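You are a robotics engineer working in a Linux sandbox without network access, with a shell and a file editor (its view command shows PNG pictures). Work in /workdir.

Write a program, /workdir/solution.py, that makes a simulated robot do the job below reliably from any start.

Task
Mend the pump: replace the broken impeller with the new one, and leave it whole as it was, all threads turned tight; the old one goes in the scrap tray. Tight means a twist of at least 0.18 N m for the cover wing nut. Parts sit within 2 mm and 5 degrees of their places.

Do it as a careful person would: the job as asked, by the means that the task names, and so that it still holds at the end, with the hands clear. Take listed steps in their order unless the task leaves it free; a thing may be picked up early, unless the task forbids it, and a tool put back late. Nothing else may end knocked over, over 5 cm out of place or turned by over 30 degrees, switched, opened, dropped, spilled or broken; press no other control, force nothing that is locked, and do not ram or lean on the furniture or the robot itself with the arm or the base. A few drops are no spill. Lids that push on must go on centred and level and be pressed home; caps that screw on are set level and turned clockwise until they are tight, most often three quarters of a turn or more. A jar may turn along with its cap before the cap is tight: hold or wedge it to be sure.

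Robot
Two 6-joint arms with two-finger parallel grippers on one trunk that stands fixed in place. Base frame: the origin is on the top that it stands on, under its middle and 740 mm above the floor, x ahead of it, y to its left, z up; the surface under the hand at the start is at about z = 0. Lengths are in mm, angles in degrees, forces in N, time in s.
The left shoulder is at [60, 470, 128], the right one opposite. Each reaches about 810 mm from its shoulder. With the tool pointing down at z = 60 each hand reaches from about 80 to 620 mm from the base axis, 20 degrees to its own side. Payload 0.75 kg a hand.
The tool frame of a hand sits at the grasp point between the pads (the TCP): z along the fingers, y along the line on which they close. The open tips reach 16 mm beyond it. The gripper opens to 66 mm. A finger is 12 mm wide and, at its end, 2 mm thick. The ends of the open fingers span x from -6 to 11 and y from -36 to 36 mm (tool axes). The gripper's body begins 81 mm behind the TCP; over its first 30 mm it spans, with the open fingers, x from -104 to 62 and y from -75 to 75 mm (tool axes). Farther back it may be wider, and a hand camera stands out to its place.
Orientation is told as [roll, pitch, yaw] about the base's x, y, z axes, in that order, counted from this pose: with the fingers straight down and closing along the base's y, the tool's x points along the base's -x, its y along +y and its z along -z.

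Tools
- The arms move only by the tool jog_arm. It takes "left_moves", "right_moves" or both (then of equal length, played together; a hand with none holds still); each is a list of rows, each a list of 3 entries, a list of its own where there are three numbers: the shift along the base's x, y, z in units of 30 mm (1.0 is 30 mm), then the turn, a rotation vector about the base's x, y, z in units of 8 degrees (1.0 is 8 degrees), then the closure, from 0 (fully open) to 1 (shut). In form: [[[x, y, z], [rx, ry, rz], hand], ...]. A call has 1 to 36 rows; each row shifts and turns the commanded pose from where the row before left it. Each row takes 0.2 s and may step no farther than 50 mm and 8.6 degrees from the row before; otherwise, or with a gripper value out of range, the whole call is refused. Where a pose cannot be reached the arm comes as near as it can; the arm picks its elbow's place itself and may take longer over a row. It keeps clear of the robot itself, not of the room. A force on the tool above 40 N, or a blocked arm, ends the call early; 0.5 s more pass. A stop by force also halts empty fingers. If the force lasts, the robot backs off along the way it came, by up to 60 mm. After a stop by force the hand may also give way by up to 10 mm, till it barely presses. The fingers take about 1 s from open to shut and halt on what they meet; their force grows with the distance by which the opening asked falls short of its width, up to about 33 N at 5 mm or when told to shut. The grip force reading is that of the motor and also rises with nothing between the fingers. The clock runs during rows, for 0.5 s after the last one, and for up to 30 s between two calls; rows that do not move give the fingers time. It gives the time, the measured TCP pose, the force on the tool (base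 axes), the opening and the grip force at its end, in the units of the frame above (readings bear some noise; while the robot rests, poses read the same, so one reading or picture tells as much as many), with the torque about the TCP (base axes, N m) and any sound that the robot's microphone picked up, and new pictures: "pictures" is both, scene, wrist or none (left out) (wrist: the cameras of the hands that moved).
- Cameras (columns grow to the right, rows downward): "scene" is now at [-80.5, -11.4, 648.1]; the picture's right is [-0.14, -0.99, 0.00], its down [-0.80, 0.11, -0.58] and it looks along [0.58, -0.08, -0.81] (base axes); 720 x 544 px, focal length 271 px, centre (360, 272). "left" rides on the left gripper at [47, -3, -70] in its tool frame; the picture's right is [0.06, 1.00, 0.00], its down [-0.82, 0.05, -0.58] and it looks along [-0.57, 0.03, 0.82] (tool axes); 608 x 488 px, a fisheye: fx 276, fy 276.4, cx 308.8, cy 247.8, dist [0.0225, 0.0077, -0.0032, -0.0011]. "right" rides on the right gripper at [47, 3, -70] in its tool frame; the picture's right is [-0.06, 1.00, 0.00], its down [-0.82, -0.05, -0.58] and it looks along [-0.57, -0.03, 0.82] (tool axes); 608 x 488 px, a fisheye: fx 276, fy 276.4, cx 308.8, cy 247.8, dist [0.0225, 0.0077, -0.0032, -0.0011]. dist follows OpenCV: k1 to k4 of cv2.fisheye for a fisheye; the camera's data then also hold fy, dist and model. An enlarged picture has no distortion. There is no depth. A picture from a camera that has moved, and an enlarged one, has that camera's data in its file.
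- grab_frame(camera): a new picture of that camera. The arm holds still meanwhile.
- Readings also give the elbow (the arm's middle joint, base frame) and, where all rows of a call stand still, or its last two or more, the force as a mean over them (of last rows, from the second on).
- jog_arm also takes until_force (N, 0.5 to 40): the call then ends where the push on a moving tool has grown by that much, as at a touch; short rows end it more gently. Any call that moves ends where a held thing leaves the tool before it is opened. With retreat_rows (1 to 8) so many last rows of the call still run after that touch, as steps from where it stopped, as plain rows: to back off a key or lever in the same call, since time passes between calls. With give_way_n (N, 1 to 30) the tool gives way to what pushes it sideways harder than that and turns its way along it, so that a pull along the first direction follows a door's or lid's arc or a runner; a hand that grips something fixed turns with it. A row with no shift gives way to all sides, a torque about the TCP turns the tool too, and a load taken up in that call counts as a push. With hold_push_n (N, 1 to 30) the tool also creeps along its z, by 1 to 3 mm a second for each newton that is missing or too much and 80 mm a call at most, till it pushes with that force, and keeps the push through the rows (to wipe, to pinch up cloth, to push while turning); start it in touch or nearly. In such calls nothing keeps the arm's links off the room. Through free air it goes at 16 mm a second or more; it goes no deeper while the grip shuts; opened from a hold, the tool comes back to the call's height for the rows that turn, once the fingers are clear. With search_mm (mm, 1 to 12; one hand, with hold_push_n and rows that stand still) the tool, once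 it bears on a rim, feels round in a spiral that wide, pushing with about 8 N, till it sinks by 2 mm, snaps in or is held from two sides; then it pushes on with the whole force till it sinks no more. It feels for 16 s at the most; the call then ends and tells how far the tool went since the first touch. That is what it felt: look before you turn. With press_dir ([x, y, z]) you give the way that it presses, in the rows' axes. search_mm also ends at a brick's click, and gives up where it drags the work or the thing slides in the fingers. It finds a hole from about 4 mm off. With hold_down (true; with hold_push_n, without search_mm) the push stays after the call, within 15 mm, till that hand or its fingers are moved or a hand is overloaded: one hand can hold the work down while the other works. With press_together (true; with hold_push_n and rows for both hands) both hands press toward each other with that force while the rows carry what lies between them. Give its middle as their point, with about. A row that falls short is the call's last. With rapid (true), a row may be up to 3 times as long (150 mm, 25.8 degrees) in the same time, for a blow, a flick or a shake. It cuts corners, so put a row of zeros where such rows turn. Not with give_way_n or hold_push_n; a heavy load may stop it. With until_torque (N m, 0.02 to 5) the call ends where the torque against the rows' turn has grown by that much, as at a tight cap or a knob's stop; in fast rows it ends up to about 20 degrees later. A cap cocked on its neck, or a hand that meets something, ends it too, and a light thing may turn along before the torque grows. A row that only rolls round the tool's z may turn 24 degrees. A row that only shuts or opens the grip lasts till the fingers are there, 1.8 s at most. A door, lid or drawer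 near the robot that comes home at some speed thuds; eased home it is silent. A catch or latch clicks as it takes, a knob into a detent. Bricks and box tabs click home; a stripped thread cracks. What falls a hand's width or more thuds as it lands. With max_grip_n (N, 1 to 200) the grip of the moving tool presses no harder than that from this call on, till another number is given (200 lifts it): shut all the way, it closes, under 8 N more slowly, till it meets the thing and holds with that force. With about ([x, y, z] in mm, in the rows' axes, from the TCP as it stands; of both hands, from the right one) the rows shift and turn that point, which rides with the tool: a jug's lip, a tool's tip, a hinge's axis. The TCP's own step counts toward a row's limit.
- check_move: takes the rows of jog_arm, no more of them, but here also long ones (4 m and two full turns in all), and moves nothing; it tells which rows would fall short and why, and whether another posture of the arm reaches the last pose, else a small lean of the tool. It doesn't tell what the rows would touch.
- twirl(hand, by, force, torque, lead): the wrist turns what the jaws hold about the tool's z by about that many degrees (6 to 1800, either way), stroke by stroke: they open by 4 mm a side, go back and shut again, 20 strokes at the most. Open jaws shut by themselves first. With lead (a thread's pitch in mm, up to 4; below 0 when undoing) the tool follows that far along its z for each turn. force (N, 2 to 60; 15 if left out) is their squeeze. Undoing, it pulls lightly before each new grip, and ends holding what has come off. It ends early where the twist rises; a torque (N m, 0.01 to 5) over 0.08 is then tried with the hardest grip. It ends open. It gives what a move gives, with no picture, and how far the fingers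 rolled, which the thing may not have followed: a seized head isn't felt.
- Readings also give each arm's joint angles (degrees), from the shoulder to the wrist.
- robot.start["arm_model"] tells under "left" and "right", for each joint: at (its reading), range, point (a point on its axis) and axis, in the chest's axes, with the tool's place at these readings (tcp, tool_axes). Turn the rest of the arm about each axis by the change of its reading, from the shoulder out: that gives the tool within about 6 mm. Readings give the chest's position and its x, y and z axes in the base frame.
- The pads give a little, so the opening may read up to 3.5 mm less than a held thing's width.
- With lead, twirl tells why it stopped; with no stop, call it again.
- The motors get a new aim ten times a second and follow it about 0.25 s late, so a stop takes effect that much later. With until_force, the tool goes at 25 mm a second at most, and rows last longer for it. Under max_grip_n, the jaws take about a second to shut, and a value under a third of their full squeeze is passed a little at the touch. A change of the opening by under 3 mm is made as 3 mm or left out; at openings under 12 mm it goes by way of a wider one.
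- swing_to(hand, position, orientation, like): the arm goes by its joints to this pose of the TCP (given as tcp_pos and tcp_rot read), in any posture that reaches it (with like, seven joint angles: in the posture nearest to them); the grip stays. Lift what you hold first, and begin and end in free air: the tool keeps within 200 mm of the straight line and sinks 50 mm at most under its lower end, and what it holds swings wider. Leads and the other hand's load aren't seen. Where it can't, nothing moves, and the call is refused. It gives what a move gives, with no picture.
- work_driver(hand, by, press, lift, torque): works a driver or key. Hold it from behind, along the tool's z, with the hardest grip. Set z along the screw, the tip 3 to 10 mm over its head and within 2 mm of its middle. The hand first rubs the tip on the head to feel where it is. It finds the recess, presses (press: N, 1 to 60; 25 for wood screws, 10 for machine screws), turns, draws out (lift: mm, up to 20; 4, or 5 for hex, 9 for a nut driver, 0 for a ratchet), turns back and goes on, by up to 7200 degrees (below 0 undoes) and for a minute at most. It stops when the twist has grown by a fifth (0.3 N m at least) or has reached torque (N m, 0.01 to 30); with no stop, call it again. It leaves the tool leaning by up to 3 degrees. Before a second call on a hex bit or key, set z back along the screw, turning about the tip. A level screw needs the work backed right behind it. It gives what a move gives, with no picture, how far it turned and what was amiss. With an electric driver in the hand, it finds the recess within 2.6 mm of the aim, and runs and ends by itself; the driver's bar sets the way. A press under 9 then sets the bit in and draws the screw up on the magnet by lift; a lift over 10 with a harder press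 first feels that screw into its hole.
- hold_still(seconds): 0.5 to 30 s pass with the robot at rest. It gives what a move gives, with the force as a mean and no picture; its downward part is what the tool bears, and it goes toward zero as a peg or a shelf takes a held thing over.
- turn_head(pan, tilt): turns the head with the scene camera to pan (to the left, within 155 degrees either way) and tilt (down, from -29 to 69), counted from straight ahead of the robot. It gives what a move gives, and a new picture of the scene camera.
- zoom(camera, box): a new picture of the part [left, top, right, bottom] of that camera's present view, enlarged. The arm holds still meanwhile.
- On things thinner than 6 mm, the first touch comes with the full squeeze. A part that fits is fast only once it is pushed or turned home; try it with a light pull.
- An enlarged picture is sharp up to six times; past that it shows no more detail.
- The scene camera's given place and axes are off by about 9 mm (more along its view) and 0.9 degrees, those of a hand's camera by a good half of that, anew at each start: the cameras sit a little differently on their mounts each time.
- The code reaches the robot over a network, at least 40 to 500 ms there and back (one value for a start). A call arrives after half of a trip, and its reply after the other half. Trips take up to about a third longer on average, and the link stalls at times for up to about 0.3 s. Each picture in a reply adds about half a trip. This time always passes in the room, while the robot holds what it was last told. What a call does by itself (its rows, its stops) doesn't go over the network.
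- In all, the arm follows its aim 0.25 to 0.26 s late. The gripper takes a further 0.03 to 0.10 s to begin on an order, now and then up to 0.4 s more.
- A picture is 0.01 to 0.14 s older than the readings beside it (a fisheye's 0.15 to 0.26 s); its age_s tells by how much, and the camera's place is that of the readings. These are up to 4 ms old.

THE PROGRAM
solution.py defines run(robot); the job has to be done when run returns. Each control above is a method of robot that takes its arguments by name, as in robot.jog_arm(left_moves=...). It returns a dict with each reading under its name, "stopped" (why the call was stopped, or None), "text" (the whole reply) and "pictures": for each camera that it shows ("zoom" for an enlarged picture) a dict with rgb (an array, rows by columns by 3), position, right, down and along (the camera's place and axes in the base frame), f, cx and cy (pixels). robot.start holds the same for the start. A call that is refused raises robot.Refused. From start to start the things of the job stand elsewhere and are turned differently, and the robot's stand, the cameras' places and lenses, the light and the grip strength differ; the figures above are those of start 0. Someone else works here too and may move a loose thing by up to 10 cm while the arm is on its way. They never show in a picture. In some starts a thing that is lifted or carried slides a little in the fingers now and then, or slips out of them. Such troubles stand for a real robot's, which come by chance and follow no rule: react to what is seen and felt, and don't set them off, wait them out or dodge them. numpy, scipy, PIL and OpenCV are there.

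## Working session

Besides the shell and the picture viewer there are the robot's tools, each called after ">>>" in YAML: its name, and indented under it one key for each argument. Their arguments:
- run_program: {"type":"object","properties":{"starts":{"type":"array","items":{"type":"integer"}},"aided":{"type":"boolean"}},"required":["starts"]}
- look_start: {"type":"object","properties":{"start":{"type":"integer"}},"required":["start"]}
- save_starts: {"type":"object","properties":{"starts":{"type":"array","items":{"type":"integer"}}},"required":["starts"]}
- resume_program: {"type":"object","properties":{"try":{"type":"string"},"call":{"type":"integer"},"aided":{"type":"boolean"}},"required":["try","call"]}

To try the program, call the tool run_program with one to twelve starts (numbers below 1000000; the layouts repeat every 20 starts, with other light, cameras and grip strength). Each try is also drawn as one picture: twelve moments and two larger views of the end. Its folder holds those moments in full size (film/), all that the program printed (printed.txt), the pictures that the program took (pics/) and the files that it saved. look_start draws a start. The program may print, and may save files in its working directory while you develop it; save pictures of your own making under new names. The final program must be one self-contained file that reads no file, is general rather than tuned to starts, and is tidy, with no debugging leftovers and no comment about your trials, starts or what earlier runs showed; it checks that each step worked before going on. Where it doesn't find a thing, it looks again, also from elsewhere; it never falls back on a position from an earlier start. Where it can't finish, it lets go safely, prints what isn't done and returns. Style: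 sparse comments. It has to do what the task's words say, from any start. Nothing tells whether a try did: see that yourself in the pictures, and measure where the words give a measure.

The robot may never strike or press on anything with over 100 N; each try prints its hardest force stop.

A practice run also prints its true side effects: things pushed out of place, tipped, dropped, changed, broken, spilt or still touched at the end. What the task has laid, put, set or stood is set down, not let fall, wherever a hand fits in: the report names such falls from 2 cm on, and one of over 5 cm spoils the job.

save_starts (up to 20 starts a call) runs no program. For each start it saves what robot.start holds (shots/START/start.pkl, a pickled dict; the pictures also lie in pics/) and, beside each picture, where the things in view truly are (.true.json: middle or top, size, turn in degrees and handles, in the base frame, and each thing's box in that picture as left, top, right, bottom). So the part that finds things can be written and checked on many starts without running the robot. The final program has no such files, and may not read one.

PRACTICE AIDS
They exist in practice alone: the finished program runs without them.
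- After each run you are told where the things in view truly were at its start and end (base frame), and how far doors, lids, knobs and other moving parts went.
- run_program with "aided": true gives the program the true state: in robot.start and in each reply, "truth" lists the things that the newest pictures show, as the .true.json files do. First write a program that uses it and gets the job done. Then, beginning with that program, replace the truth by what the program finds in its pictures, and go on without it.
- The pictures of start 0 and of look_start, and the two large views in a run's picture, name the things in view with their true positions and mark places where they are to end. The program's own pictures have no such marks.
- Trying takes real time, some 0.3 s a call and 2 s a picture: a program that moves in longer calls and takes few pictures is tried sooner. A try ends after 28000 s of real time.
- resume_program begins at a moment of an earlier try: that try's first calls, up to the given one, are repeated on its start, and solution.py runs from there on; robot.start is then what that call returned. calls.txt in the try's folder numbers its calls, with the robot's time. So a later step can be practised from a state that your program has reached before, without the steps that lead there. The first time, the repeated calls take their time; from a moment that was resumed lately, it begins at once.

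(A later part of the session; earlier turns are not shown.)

View /workdir/tmp/a.jpg

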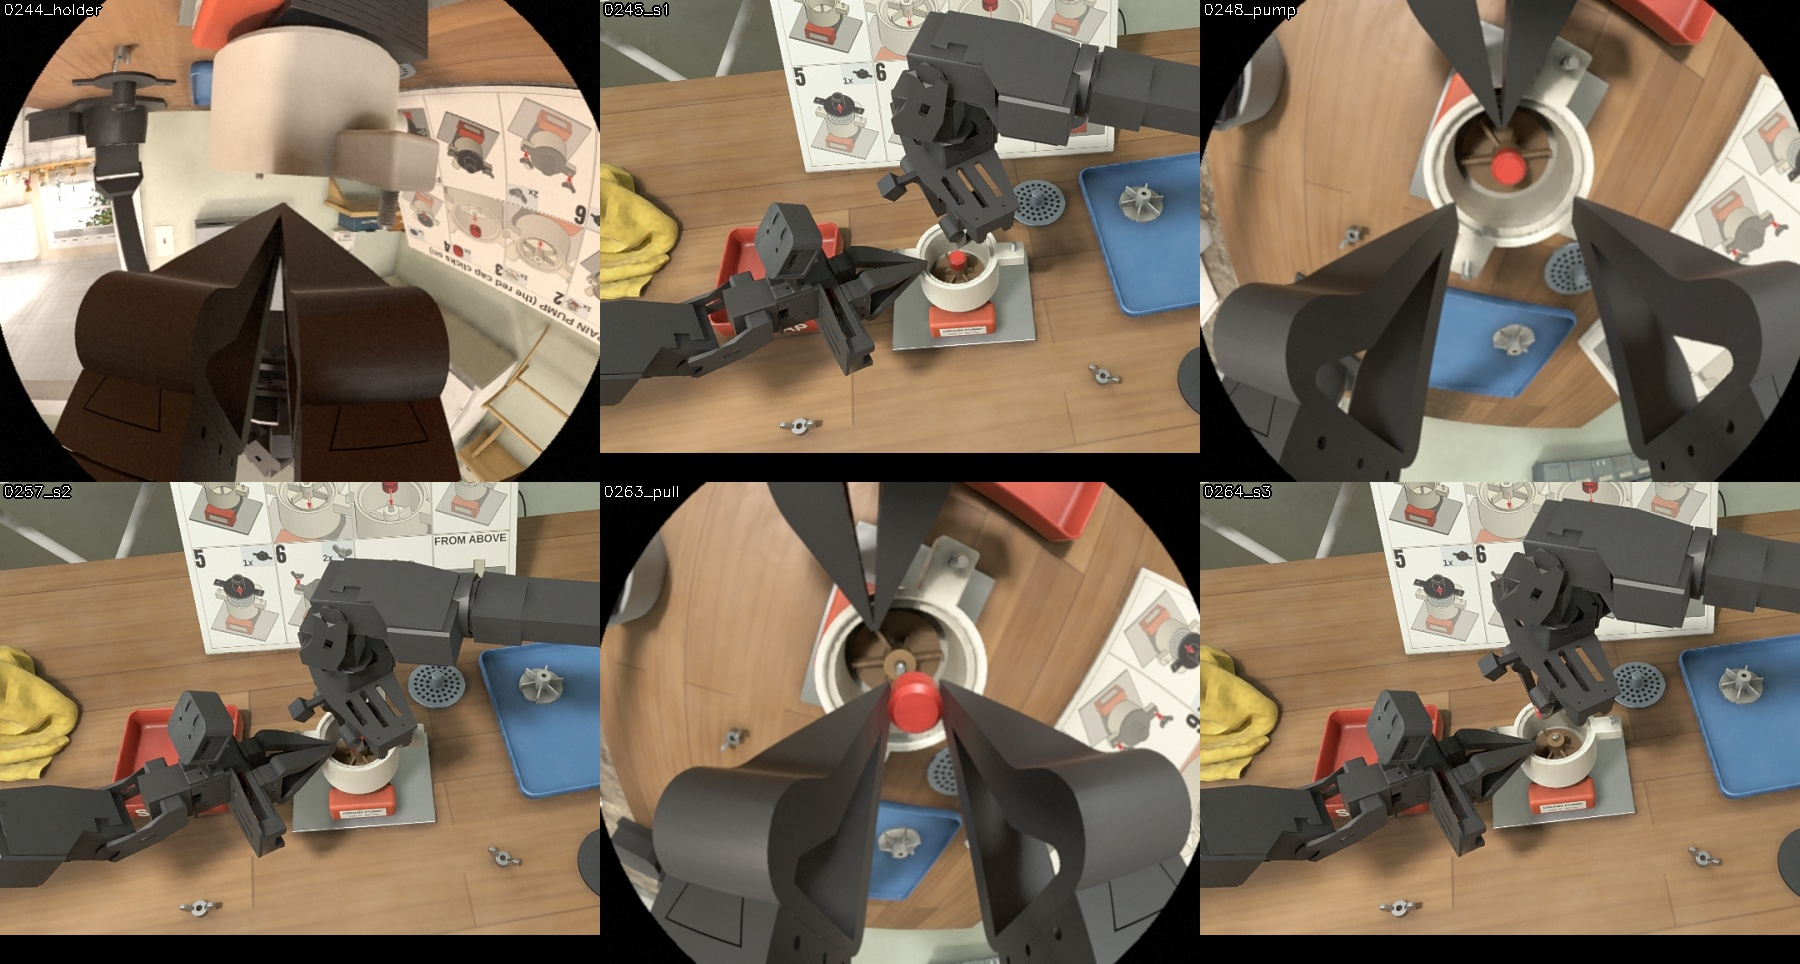

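```bash
cd /workdir; ls; wc -l src/*.py tmp/lib1.py tmp/e14.py; cat b.sh build.sh; cat src/a_base.py src/b_arm.py
```

```text
b.sh
build.sh
pics
runs
shots
solution.py
src
start0
tmp
   89 src/a_base.py
  228 src/b_arm.py
  263 src/c_sight.py
   78 src/d_parts.py
   93 src/dev.py
  114 src/e_hand.py
   21 src/kin0.py
  104 src/vis0.py
   68 src/x_dev.py
   56 tmp/lib1.py
   43 tmp/e14.py
 1157 total
#!/bin/bash
cd /workdir; ./build.sh src/a_base.py src/b_arm.py src/c_sight.py src/d_parts.py src/e_hand.py src/x_dev.py "$@"; python3 -c "import solution"
#!/bin/bash
# usage: build.sh files... -> solution.py
cat "$@" | grep -v '^from [a-z0-9_]* import \*' > /workdir/solution.py
import itertools

import cv2
import numpy as np
from scipy.optimize import least_squares
from scipy.spatial import ConvexHull
from scipy.spatial.transform import Rotation as Rot

DOWN = np.diag([-1.0, 1.0, -1.0])
JOINTS = [0, 1, 3, 4, 5, 6]


class Failed(Exception):
    pass


def norm(v):
    return float(np.linalg.norm(v))


def unit(v):
    return np.asarray(v, float) / (norm(v) + 1e-12)


def wrap(angle, period=360.0):
    return (angle + period / 2) % period - period / 2


def rot(vector):
    return cv2.Rodrigues(np.radians(np.asarray(vector, float)))[0]


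def rotvec(R):
    return Rot.from_matrix(R).as_rotvec(degrees=True)


def rz(angle):
    return rot([0, 0, angle])


def turn_onto(a, b):
    axis = np.cross(unit(a), unit(b))
    return rot(unit(axis) * np.degrees(np.arctan2(norm(axis), unit(a) @ unit(b))))


def pose(p=(0, 0, 0), R=None):
    T = np.eye(4)
    T[:3, 3] = p
    if R is not None:
        T[:3, :3] = R
    return T


def up(dz):
    return pose((0, 0, dz))


def inv(T):
    return pose(-T[:3, :3].T @ T[:3, 3], T[:3, :3].T)


def apply(T, points):
    return np.asarray(points, float) @ T[:3, :3].T + T[:3, 3]


def nudge(x):
    return pose(x[:3], rot(x[3:]))


def gap(A, B):
    return np.r_[A[:3, 3] - B[:3, 3], rotvec(A[:3, :3] @ B[:3, :3].T)]


def heading(T):
    return float(np.degrees(np.arctan2(T[1, 0] - T[0, 1], T[0, 0] + T[1, 1])))


def lean(T):
    return float(np.degrees(np.arccos(np.clip(T[2, 2], -1, 1))))


def upright(p, yaw=0.0):
    return pose(p, rz(yaw))


def nearest_rotation(M):
    u, _, v = np.linalg.svd(M)
    return u @ v

from a_base import *

class Chain:
    def __init__(self, model, chest):
        self.at = np.array(model['at'])[JOINTS]
        self.points = np.array(model['point'])[JOINTS] + chest
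        self.axes = np.array([unit(model['axis'][j]) for j in JOINTS])
        self.home = pose(np.array(model['tcp']) + chest, nearest_rotation(np.array(model['tool_axes']).T))

    def walk(self, q):
        T, axes, points = np.eye(4), [], []
        for axis, point, angle in zip(self.axes, self.points, q - self.at):
            axes.append(T[:3, :3] @ axis)
            points.append(apply(T, point))
            R = rot(axis * angle)
            T = T @ pose(point - R @ point, R)
        return T @ self.home, np.array(axes), np.array(points)

    def forward(self, q):
        return self.walk(q)[0]

    def jacobian(self, q, tip=(0, 0, 0)):
        T, axes, points = self.walk(q)
        return np.vstack([np.radians(np.cross(axes, apply(T, tip) - points).T), axes.T])

    def inverse(self, T, q):
        q, weight = np.array(q, float), np.array([1, 1, 1, 5, 5, 5.0])
        for _ in range(40):
            J = self.jacobian(q) * weight[:, None]
            step = np.linalg.solve(J.T @ J + 0.005 * np.eye(6), J.T @ (weight * gap(T, self.forward(q))))
            q += step * min(1, 20 / (np.abs(step).max() + 1e-9))
            if np.abs(step).max() < 2e-3:
                break
        return q


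def tool_pose(spec):
    """A spec is [x, y, z, lean about x, lean about y, yaw]; its yaw counts whole turns."""
    return pose(spec[:3], rot([spec[3], spec[4], 0]) @ rz(spec[5]) @ DOWN)


def tool_spec(T, near_yaw):
    tilt = turn_onto([0, 0, -1], T[:3, 2])
    yaw = heading(tilt.T @ T[:3, :3] @ DOWN)
    return np.r_[T[:3, 3], rotvec(tilt)[:2], near_yaw + wrap(yaw - near_yaw)]


class Arm:
    """One arm, driven by joint angles with its friction fed forward."""

    FRICTION = np.array([0.13, 1.10, 0.33, 0.14, 0.16, 0.18])
    SAG = np.array([0.0, -0.55, 0.15, 0.0, -0.75, 0.0])
    JITTER = np.array([0.07, 0.12, 0.17, 0.09, 0.15, 0.12])
    STIFFNESS = np.array([0.75, 1.8, 3.7, 0.4, 0.45, 0.12])
    REACH = 601.0
    ROLL = 168.0

    def __init__(self, link, side):
        self.link, self.side = link, side
        start = link.robot.start
        self.chain = Chain(start['arm_model'][side], np.array([0, 0, round(start['chest position'][2])]))
        self.sign = np.sign(self.chain.axes[0, 2])
        self.shoulder = self.chain.points[1]
        self.offsets, self.base = np.zeros(6), np.zeros(3)
        self.q = self.chain.at.copy()
        self.read(start)
        self.aim = pose(self.reported[:3, 3], DOWN) if lean(self.reported @ pose(R=DOWN)) < 3 else self.reported
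        self.closure = 0.0
        self.bias, self.held, self.doubt = self.SAG.copy(), self.q.copy(), np.full(6, 0.2)

    def read(self, reply):
        R = Rot.from_euler('xyz', reply[self.side + '_tcp_rot'], degrees=True).as_matrix()
        self.reported = pose(reply[self.side + '_tcp_pos'], R @ DOWN)
        angles = np.array(reply[self.side + '_joint angles'])[JOINTS]
        fine = np.linalg.solve(self._normal(angles), self._weighted(angles).T @ (
            gap(self.reported, self.chain.forward(angles)) * [10, 10, 10, 25, 25, 25]))
        self.q = angles + fine
        self.width = reply[self.side + '_gripper_width']
        self.force = np.array(reply.get(self.side + '_mean force', reply[self.side + '_ft_force']))
        self.moment = np.array(reply[self.side + '_moment'])

    def _weighted(self, q):
        return self.chain.jacobian(q) * np.array([10, 10, 10, 25, 25, 25.0])[:, None]

    def _normal(self, q):
        J = self._weighted(q)
        return J.T @ J + 400 * np.eye(6)

    def tool(self, q=None):
        return pose(self.base) @ self.chain.forward((self.q if q is None else q) + self.offsets)

    def spec(self, q=None):
        q = self.q if q is None else q
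        return tool_spec(self.tool(q), self.sign * (q[0] - q[5]))

    def bearing(self, p):
        """The yaw at which the wrist's roll is in the middle of its range, with the tool over p."""
        d = np.asarray(p)[:2] - self.shoulder[:2]
        return float(np.degrees(np.arctan2(d[1], d[0])))

    def stretch(self, spec):
        T = tool_pose(spec)
        wrist = self.chain.walk(self.q)[2][4]
        return norm(apply(T, [0, 0, -norm(wrist - self.chain.forward(self.q)[:3, 3])]) - self.base - self.shoulder)

    def solve(self, spec, seed=None):
        seed = np.array(self.q if seed is None else seed)
        seed[0] = self.sign * self.bearing(spec)
        seed[5] = seed[0] - self.sign * spec[5]
        seed[2] = max(seed[2], 30)
        return self.chain.inverse(pose(-self.base) @ tool_pose(spec), seed + self.offsets) - self.offsets

    def reaches(self, spec, margin=0.0):
        if self.stretch(spec) > 612:
            return False
        q = self.solve(spec)
        points = self.chain.walk(q)[2]
        return (norm(gap(self.tool(q), tool_pose(spec))) < 0.3 and norm(points[4] - points[1]) < self.REACH - margin
                and q[2] > 12 and abs(q[5]) < self.ROLL + 3 and -100 < q[4] < 123 and -95 < q[1] < 66)

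    def drive(self, aims, closures=None, **options):
        """Sends joint aims as rows; returns the last reply."""
        limit = 24.0 if options.get('rapid') else 8.2
        rows, poses, last = [], [], self.aim
        for q, self.closure in zip(aims, closures or [self.closure] * len(aims)):
            T = self.chain.forward(q + self.bias)
            d = gap(T, last)
            n = int(max(norm(d[:3]) / 45, norm(d[3:]) / limit)) + 1
            rows += [[(d[:3] / 30 / n).tolist(), (d[3:] / 8 / n).tolist(), float(self.closure)]] * n
            poses += [T] * n
            last = T
        for k in range(0, len(rows), 36):
            reply = self.link.call('jog_arm', **{self.side + '_moves': rows[k:k + 36]}, pictures='none', **options)
            self.aim = poses[k:k + 36][-1]
            if reply['stopped']:
                self.forget()
                break
        return reply

    def forget(self):
        """After a stop the robot's command lies somewhere near where the arm stands."""
        self.aim, self.held = self.chain.forward(self.q + self.bias), self.q.copy()
        self.doubt = np.full(6, 1.0)

    def follow(self, path, learn=True, load=0.0, rest=1, **options):
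        """Plays joint waypoints; a joint that has nowhere to go keeps its aim."""
        path = np.array(path)
        steps = np.diff(np.vstack([self.q, path]), axis=0)
        sense = np.zeros_like(steps)
        for k in range(len(path)):
            ahead = steps[k:k + 3].sum(0)
            sense[k] = np.where(np.abs(ahead) > 0.02, np.sign(ahead), sense[k - 1] if k else 0)
        moved = sense[-1] != 0
        aims = np.where(sense != 0, path + sense * self.FRICTION, self.held) + load
        reply = self.drive(list(aims) + [aims[-1]] * rest, **options)
        if reply['stopped']:
            return reply
        self.doubt += 2e-4 * np.abs(steps).sum() ** 2 / (1 + np.abs(steps).sum() / 40) + 1e-3
        self.held = np.where(moved, path[-1], self.held)
        if learn:
            gain = moved * self.doubt / (self.doubt + self.JITTER ** 2)
            shift = gain * np.clip(path[-1] - self.q, -3, 3)
            self.bias, self.held, self.doubt = self.bias + shift, self.held - shift, self.doubt * (1 - gain)
        return reply

    def line(self, specs, pace=28.0, spin=8.0):
        here, q, path = self.spec(), self.q, []
        for spec in specs:
            d = np.asarray(spec, float) - here
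            n = int(max(norm(d[:3]) / pace, norm(d[3:]) / spin)) + 1
            for k in range(1, n + 1):
                q = self.solve(here + d * k / n, q)
                path.append(q)
            here = here + d
        return path

    def go(self, *specs, pace=28.0, spin=8.0, **options):
        if spin > 8:
            options['rapid'] = True
        return self.follow(self.line(specs, pace, spin), **options)

    def settle(self, spec, tip=(0, 0, 0), within=(0.4, 1.0, 0.7, 1.0), tries=10):
        """Trims the pose with as few joints as help; within: sideways, height, lean, yaw."""
        goal = tool_pose(spec) @ pose(tip)
        scale = np.array(within, float)[[0, 0, 1, 2, 2, 3]]
        for k in range(tries + 1):
            e = gap(goal, self.tool() @ pose(tip)) / scale
            miss = max(norm(e[:2]), abs(e[2]), norm(e[3:5]), abs(e[5]))
            if miss < 1 + 0.06 * k or k == tries:
                self.trims = k
                return miss
            J = self.chain.jacobian(self.q + self.offsets, tip) / scale[:, None]
            noise = ((J * self.JITTER) ** 2).sum(0)
            best, step = np.inf, None
            for use in itertools.product((False, True), repeat=6):
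                use = np.array(use)
                if use.any():
                    x = np.zeros(6)
                    x[use] = np.linalg.solve(J[:, use].T @ J[:, use] + 0.1 * np.eye(use.sum()), J[:, use].T @ e)
                    cost = ((e - J @ x) ** 2).sum() + noise[use].sum()
                    if cost < best:
                        best, step = cost, x
            n = int(np.abs(step).max() / 2) + 1
            self.follow([self.q + step * (i + 1) / n for i in range(n)])

    def jaws(self, width, rest=0, **options):
        self.closure = float(np.clip(1 - width / 66, 0, 1))
        row = [[0, 0, 0], [0, 0, 0], self.closure]
        return self.link.call('jog_arm', **{self.side + '_moves': [row] * (1 + rest)}, pictures='none', **options)

    def roll(self, angle, width=None, step=23.0, **options):
        """Takes the opening, then turns the last joint alone, counter-clockwise seen from above."""
        closure = self.closure if width is None else float(np.clip(1 - width / 66, 0, 1))
        turn = np.r_[np.zeros(5), -self.sign * angle]
        n = int(abs(angle) / step) + 1
        shares = [0] * (2 * (width is not None)) + [k / n for k in range(1, n + 1)] + [1]
        start, self.held = self.held, self.held + turn
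        if step > 8:
            options['rapid'] = True
        return self.drive([start + turn * share for share in shares], [self.closure] + [closure] * (len(shares) - 1), **options)

    def effort(self, force, tip=(0, 0, 0)):
        """By how much the joints' aims have to lead for the tool to exert this force."""
        return np.degrees(self.chain.jacobian(self.q + self.offsets, tip)[:3].T @ force) / 1000 / self.STIFFNESS

    def bear(self, force, rows=2, **options):
        lead = self.effort(force)
        return self.drive([self.held + lead * min(1, k / rows) for k in range(1, rows + 3)], **options)
```

```bash
cd /workdir; cat src/c_sight.py src/d_parts.py
```

```text
from a_base import *


class Shape:
    """The edges of a thing, and the solids that hide edges."""

    def __init__(self, step):
        self.step = step
        self.points, self.tangents = np.zeros((0, 3)), np.zeros((0, 3))
        self.faces = np.zeros((0, 2, 4))
        self.walls, self.rounds, self.hulls = [], [], []

    def _add(self, points, tangents, faces=((0, 0, 0, 1), (0, 0, 0, -1))):
        self.points, self.tangents = np.vstack([self.points, points]), np.vstack([self.tangents, tangents])
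        self.faces = np.vstack([self.faces, np.tile(faces, (len(points), 1, 1))])

    def ring(self, r, z, x=0.0, y=0.0):
        a = np.linspace(0, 2 * np.pi, max(20, int(2 * np.pi * r / self.step)), endpoint=False)
        self._add(np.c_[x + r * np.cos(a), y + r * np.sin(a), z + 0 * a], np.c_[-np.sin(a), np.cos(a), 0 * a])

    def line(self, *corners, **between):
        for a, b in zip(np.array(corners[:-1], float), np.array(corners[1:], float)):
            n = max(1, round(norm(b - a) / self.step))
            self._add(a + np.outer((np.arange(n) + 0.5) / n, b - a), np.tile(unit(b - a), (n, 1)), **between)

    def frame(self, x, y, z):
        self.line((-x, -y, z), (x, -y, z), (x, y, z), (-x, y, z), (-x, -y, z))

    def round(self, r, low, high, x=0.0, bore=0.0, outline=True):
        self.rounds.append((x, r, bore, low, high))
        if outline:
            self.walls.append((x, r, low, high))

    def hull(self, corners, outline=False):
        solid = ConvexHull(corners)
        self.hulls.append(np.unique(solid.equations.round(6), axis=0))
        for (i, k), j in np.ndenumerate(solid.neighbors if outline else []):
            if j > i and norm(solid.equations[i] - solid.equations[j]) > 1e-2:
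                self.line(*solid.points[np.sort(np.delete(solid.simplices[i], k))], faces=solid.equations[[i, j]])

    def block(self, low, high, outline=False):
        self.hull(list(itertools.product(*zip(low, high))), outline)

    def edges(self, eye):
        shown = (self.faces @ np.r_[eye, 1]).prod(1) < 0
        points, tangents = [self.points[shown]], [self.tangents[shown]]
        for x, r, low, high in self.walls:
            d = eye[:2] - (x, 0)
            if norm(d) > 1.1 * r:
                n = max(2, round((high - low) / self.step))
                for side in (1, -1):
                    a = np.arctan2(d[1], d[0]) + side * np.arccos(r / norm(d))
                    z = low + (high - low) * (np.arange(n) + 0.5) / n
                    points.append(np.c_[x + r * np.cos(a) + 0 * z, r * np.sin(a) + 0 * z, z])
                    tangents.append(np.tile([0, 0, 1.0], (n, 1)))
        return np.vstack(points), np.vstack(tangents)

    def hides(self, eye, points, skin=0.25):
        d = points - eye
        d = np.where(np.abs(d) < 1e-9, 1e-9, d)
        hidden = np.zeros(len(points), bool)
        for x, r, bore, low, high in self.rounds:
            o = eye[:2] - (x, 0)
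            a, b = (d[:, :2] ** 2).sum(1), d[:, :2] @ o
            root = np.sqrt(np.maximum(b * b - a * (o @ o - (r - skin) ** 2), 0))
            ends = (np.array([[low + skin], [high - skin]]) - eye[2]) / d[:, 2]
            enter = np.maximum(np.maximum((-b - root) / a, ends.min(0)), 0)
            leave = np.minimum(np.minimum((-b + root) / a, ends.max(0)), 1)
            widest = np.maximum(a * enter ** 2 + 2 * b * enter, a * leave ** 2 + 2 * b * leave) + o @ o
            hidden |= (enter < leave) & (widest > (bore + skin) ** 2 * (bore > 0))
        for planes in self.hulls:
            rate = d @ planes[:, :3].T + 1e-12
            t = -(planes[:, :3] @ eye + planes[:, 3] + skin) / rate
            hidden |= np.where(rate < 0, t, 0).max(1).clip(0) < np.where(rate > 0, t, 1).min(1).clip(None, 1)
        return hidden


class View:
    """A picture, the pose of its camera, and the (shape, pose) pairs that stand in front of things."""

    BINS = 12

    def __init__(self, picture, T, blinds=()):
        self.T, self.rgb, self.blinds = T, picture['rgb'], list(blinds)
        self.f = np.array([picture['f'], picture.get('fy', picture['f'])])
        self.centre = np.array([picture['cx'], picture['cy']]) - 0.5
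        self.dist = np.r_[np.array(picture['dist'])[::-1], 1] if picture.get('model') == 'fisheye' else None
        self.size = np.array(self.rgb.shape[1::-1])
        self.image = cv2.GaussianBlur(np.sqrt(self.rgb.astype(np.float32) + 8) * 16, (0, 0), 0.8)
        self._maps = {}

    def project(self, points):
        p = (np.asarray(points, float) - self.T[:3, 3]) @ self.T[:3, :3]
        if self.dist is None:
            return p[..., :2] / np.maximum(p[..., 2:], 1e-3) * self.f + self.centre
        r = np.hypot(p[..., 0], p[..., 1]) + 1e-9
        t = np.minimum(np.arctan2(r, p[..., 2]), 1.5)
        return p[..., :2] * (t * np.polyval(self.dist, t * t) / r)[..., None] * self.f + self.centre

    def ray(self, pixels):
        m = (np.asarray(pixels, float) - self.centre) / self.f
        r = np.linalg.norm(m, axis=-1, keepdims=True) + 1e-9
        t = np.arctan(r)
        for _ in range(8 * (self.dist is not None)):
            t = r / np.polyval(self.dist, np.minimum(t * t, 2.2))
        return np.concatenate([m * np.sin(t) / r, np.cos(t)], -1) @ self.T[:3, :3].T

    def on_plane(self, pixels, z):
        d = self.ray(pixels)
        return self.T[:3, 3] + d * (z - self.T[2, 3]) / np.minimum(d[..., 2:], -1e-3)

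    def scale(self, p):
        return self.f[0] / norm(p - self.T[:3, 3])

    def inside(self, pixels, rim=4):
        ok = ((pixels > rim) & (pixels < self.size - 1 - rim)).all(-1)
        return ok if self.dist is None else ok & (np.linalg.norm(pixels - self.centre, axis=-1) < 300 - rim)

    def clear(self, points, others=(), skin=0.25):
        """Which of these points nothing hides."""
        seen = self.inside(self.project(points))
        for items, margin in ((others, skin), (self.blinds, -0.4)):
            for shape, T in items:
                back = inv(T)
                seen &= ~shape.hides(apply(back, self.T[:3, 3]), apply(back, points), margin)
        return seen

    def outline(self, items, others=()):
        """Visible edge points of the items, with their pixels and the edges' normals in the picture."""
        points, tangents = [], []
        for shape, T in items:
            p, t = shape.edges(apply(inv(T), self.T[:3, 3]))
            points.append(apply(T, p))
            tangents.append(t @ T[:3, :3].T)
        points, tangents = np.vstack(points), np.vstack(tangents)
        seen = self.clear(points, list(items) + list(others))
        points, pixels = points[seen], self.project(points[seen])
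        along = self.project(points + 0.1 * tangents[seen]) - pixels
        along /= np.linalg.norm(along, axis=1, keepdims=True) + 1e-9
        return points, pixels, np.c_[-along[:, 1], along[:, 0]]

    def sample(self, image, pixels):
        pixels = pixels.astype(np.float32)
        return cv2.remap(image, pixels[..., 0], pixels[..., 1], cv2.INTER_LINEAR, borderMode=cv2.BORDER_REPLICATE)

    def match(self, pixels, normals, reach):
        """For each pixel, the offset along its normal to the likeliest edge, and a weight."""
        o = np.arange(-np.ceil(reach) - 1, np.ceil(reach) + 1.01, 0.5)
        across = pixels[:, None] + o[None, :, None] * normals[:, None]
        along = np.c_[normals[:, 1], -normals[:, 0]][:, None]
        profile = sum(self.sample(self.image, across + k * along) for k in (-1, 0, 1)) / 3
        o, slope = o[2:-2], np.linalg.norm(profile[:, 3:-1] - profile[:, 1:-3], axis=2)
        peaks = np.zeros_like(slope)
        peaks[:, 1:-1] = slope[:, 1:-1] * ((slope[:, 1:-1] >= slope[:, :-2]) & (slope[:, 1:-1] > slope[:, 2:]))
        merit = np.sqrt(np.minimum(peaks, 40)) * np.exp(-0.5 * (o / (0.6 * reach)) ** 2) * (peaks > 3.5)
        rows, best = np.arange(len(slope)), np.clip(merit.argmax(1), 1, len(o) - 2)
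        a, b, c = (slope[rows, best + k] for k in (-1, 0, 1))
        offset = o[best] + 0.25 * np.clip((a - c) / np.minimum(a - 2 * b + c, -1e-6), -2, 2)
        return offset, (merit.max(1) > 0) * np.minimum(b / 15, 1)

    def edge_maps(self, spread):
        """How much each pixel's surroundings look like an edge, for each direction of the edge's normal."""
        if spread not in self._maps:
            dx, dy = cv2.Sobel(self.image, -1, 1, 0) / 8, cv2.Sobel(self.image, -1, 0, 1) / 8
            maps = []
            for a in np.arange(self.BINS) * np.pi / self.BINS:
                across = np.linalg.norm(dx * np.cos(a) + dy * np.sin(a), axis=2)
                along = np.linalg.norm(dy * np.cos(a) - dx * np.sin(a), axis=2)
                edge = np.clip((across - 2 * along - 1) / 6, 0, 1).astype(np.float32)
                maps.append(cv2.GaussianBlur(cv2.dilate(edge, np.ones((spread, spread))), (0, 0), 0.3 + spread / 3))
            self._maps[spread] = np.array(maps)
        return self._maps[spread]

    def score(self, pixels, normals, spread=3):
        """The edge likeness of outlines, given as pixels of shape (tries, points, 2)."""
        bins = np.round(np.arctan2(normals[:, 1], normals[:, 0]) / np.pi * self.BINS).astype(int) % self.BINS
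        at = np.clip(pixels + 0.5, 0, self.size - 1).astype(int)
        return self.edge_maps(spread)[bins, at[..., 1], at[..., 0]].mean(-1)


class Fit:
    def __init__(self, T, quality=0.0, count=0, information=None):
        self.T, self.quality, self.count, self.information = T, quality, count, information
        self.p = T[:3, 3]


def carried(items, T):
    return [(shape, T @ local) for shape, local in items]


def fit(views, items, T, sigma, reaches=(3, 2, 1.2, 0.8, 0.5), others=(), prior=None):
    """Moves a rigid group of items onto the edges in the views; sigma and the result are in the group's own axes."""
    prior = T if prior is None else prior
    stiffness = np.diag(1 / np.asarray(sigma, float) ** 2)
    for reach in reaches:
        marks = []
        for view in views:
            points, pixels, normals = view.outline(carried(items, T), others)
            if len(points) > 5:
                span = max(2.0, reach * view.scale(points.mean(0)))
                offset, weight = view.match(pixels, normals, span)
                marks.append((view, apply(inv(T), points), pixels + offset[:, None] * normals, normals, weight, span))
        if not marks:
            return Fit(T)
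        for _ in range(3):
            H, b, hits = np.zeros((6, 6)), stiffness @ gap(inv(prior) @ T, np.eye(4)), []
            for view, local, target, normals, weight, span in marks:
                r, *moved = (((view.project(apply(T, local + d)) - target) * normals).sum(1)
                             for d in np.vstack([np.zeros(3), 0.01 * np.eye(3)]))
                slope = (np.array(moved) - r).T / 0.01
                J = np.hstack([slope, np.radians(np.cross(local, slope))])
                w = 16 * weight / (span ** 2 + 16 * r ** 2)
                H += J.T @ (J * w[:, None])
                b += J.T @ (w * r)
                hits.append((np.abs(r) < 0.45 * span) & (weight > 0))
            T = T @ nudge(-np.linalg.solve(H + stiffness, b))
    hits = np.concatenate(hits)
    return Fit(T, float(hits.mean()), int(hits.sum()), H)


def best_few(scores, places, count, apart):
    picked = []
    scores = np.array(scores, float)
    while len(picked) < count and scores.max() > 0:
        picked.append(int(scores.argmax()))
        scores[np.linalg.norm(places - places[picked[-1]], axis=1) < apart] = 0
    return picked


def slide(view, items, T, reach, count=3, others=()):
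    """Poses at which the outline, shifted in the picture by up to reach pixels, lies best on edges."""
    _, pixels, normals = view.outline(carried(items, T), others)
    if len(pixels) < 10:
        return []
    shifts = np.array(list(itertools.product(np.arange(-reach, reach + 1, 2), repeat=2)))
    middle, found = pixels.mean(0), []
    for k in best_few(view.score(pixels + shifts[:, None], normals, 5), shifts, count, 8):
        turn = turn_onto(view.ray(middle), view.ray(middle + shifts[k]))
        found.append(pose(view.T[:3, 3] - turn @ view.T[:3, 3], turn) @ T)
    return found


def sweep(view, items, poses, radius, count=3, others=(), cell=40.0):
    """The best of the poses, each shifted along the table by up to radius."""
    grain = max(0.7, 2.0 / view.scale(poses[0][:3, 3]))
    cell = min(cell, radius)
    spots = np.arange(-round(radius / cell - 0.4) // 2, round(radius / cell - 0.4) // 2 + 2) * 2 * cell
    spots = spots[np.abs(spots) - cell < radius - 1]
    shifts = np.array(list(itertools.product(np.arange(-cell, cell + 0.1, grain), repeat=2)))
    tries = []
    for T, x, y in itertools.product(poses, spots, spots):
        T = pose((x, y, 0)) @ T
        points, pixels, normals = view.outline(carried(items, T), others)
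        if len(points) > 15:
            keep = slice(None, None, len(points) // 130 + 1)
            slope = np.array([view.project(points[keep] + d) - pixels[keep] for d in np.eye(3)[:2]])
            scores = view.score(pixels[keep] + np.tensordot(shifts, slope, 1), normals[keep])
            scores *= min(1.0, len(points) / 60) * (np.linalg.norm(shifts + (x, y), axis=1) < radius + grain)
            tries += [(scores[k], pose((*shifts[k], 0)) @ T) for k in best_few(scores, shifts, 2, 6)]
    if not tries:
        return []
    places = np.array([apply(T, [[12, 0, 0], [0, 0, 12]]).ravel() for _, T in tries])
    return [tries[k][1] for k in best_few([score for score, _ in tries], places, count, 6)]
from c_sight import *


def finger_edges(width):
    s = Shape(2.0)
    for side in (1, -1):
        for chain in ([(9.24, 0.37, 14.45), (20.41, 25.4, -42)], [(10.1, 0, 9.45), (19.62, 5.78, -42)],
                      [(10.11, 0, 15.45), (-1.53, 0, 15.45), (-24.94, 6.51, -50)]):
            s.line(*[(x, side * (width / 2 + y), z) for x, y, z in chain])
    return s


def finger_solids(width):
    tip, waist, root = (-1.5, 10.1, 0, 1.2, 15.5), (-22, 20.4, 5.7, 25.4, -42), (-28, 31, 6.5, 33, -50)
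    s = Shape(1)
    for side in (1, -1):
        for cuts in ((tip, waist), (waist, root, root[:4] + (-85,))):
            s.hull([(x, side * (width / 2 + y), cut[4]) for cut in cuts for x in cut[:2] for y in cut[2:4]])
    return s


def body_shape():
    s = Shape(2.5)
    s.frame(79.8, 59.7, 6.3)
    for r, z in ((42.95, 56), (42.95, 105), (39.15, 105), (38.1, 104), (33.85, 100), (33.85, 58.2)):
        s.ring(r, z)
    s.round(42.95, 56, 100, bore=33.85)
    s.round(42.95, 100, 105, bore=38.4, outline=False)
    s.round(42.95, 56, 58.2, outline=False)
    for k in (1, -1):
        s.block((k * 41, -9.9, 90), (k * 69.9, 9.9, 103.8), True)
    s.block((-35, -52, 0), (35, 45, 45))
    s.block((10, 33, 62), (36, 78, 92))
    return s


def studs_shape():
    s = Shape(0.7)
    for x in (60, -60):
        s.ring(2.06, 118.2, x)
        s.round(2.95, 105, 117.2, x)
    return s


def cap_shape():
    s = Shape(1)
    for r, z in ((7, 14), (8.95, 12.5), (8.95, 0)):
        s.ring(r, z)
    s.round(8.95, 0, 12.5)
    return s


def cover_shape():
    s = Shape(2.5)
    s.ring(43, 4)
    s.ring(16, 39.8)
    s.ring(11.75, 39.8)
    s.round(43, 0, 4, outline=False)
    s.round(16, 4, 39.8, bore=11.75, outline=False)
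    for k in (1, -1):
        s.line((k * 42, 10, 4), (k * 70, 10, 4), (k * 70, -10, 4), (k * 42, -10, 4))
    s.block((-70, -10, 0), (70, 10, 4))
    return s


def nut_shape():
    s = Shape(1)
    for r, z in ((7.82, 0), (7.82, 9.05), (3.33, 9.05)):
        s.ring(r, z)
    s.round(7.82, 0, 9.05)
    wing = ((4.8, 8.6), (11.4, 18.9), (14.6, 19.5), (17.4, 17.8), (17.9, 12.2), (11.7, 4.2), (7, 3.3))
    for k in (1, -1):
        s.hull([(k * x, y, z) for x, z in wing for y in (2, -2)], True)
    return s


BODY, STUDS, COVER, NUT, CAP = body_shape(), studs_shape(), cover_shape(), nut_shape(), cap_shape()
PUMP = [(BODY, pose()), (COVER, up(105)), (NUT, pose((60, 0, 110))), (NUT, pose((-60, 0, 110)))]
```

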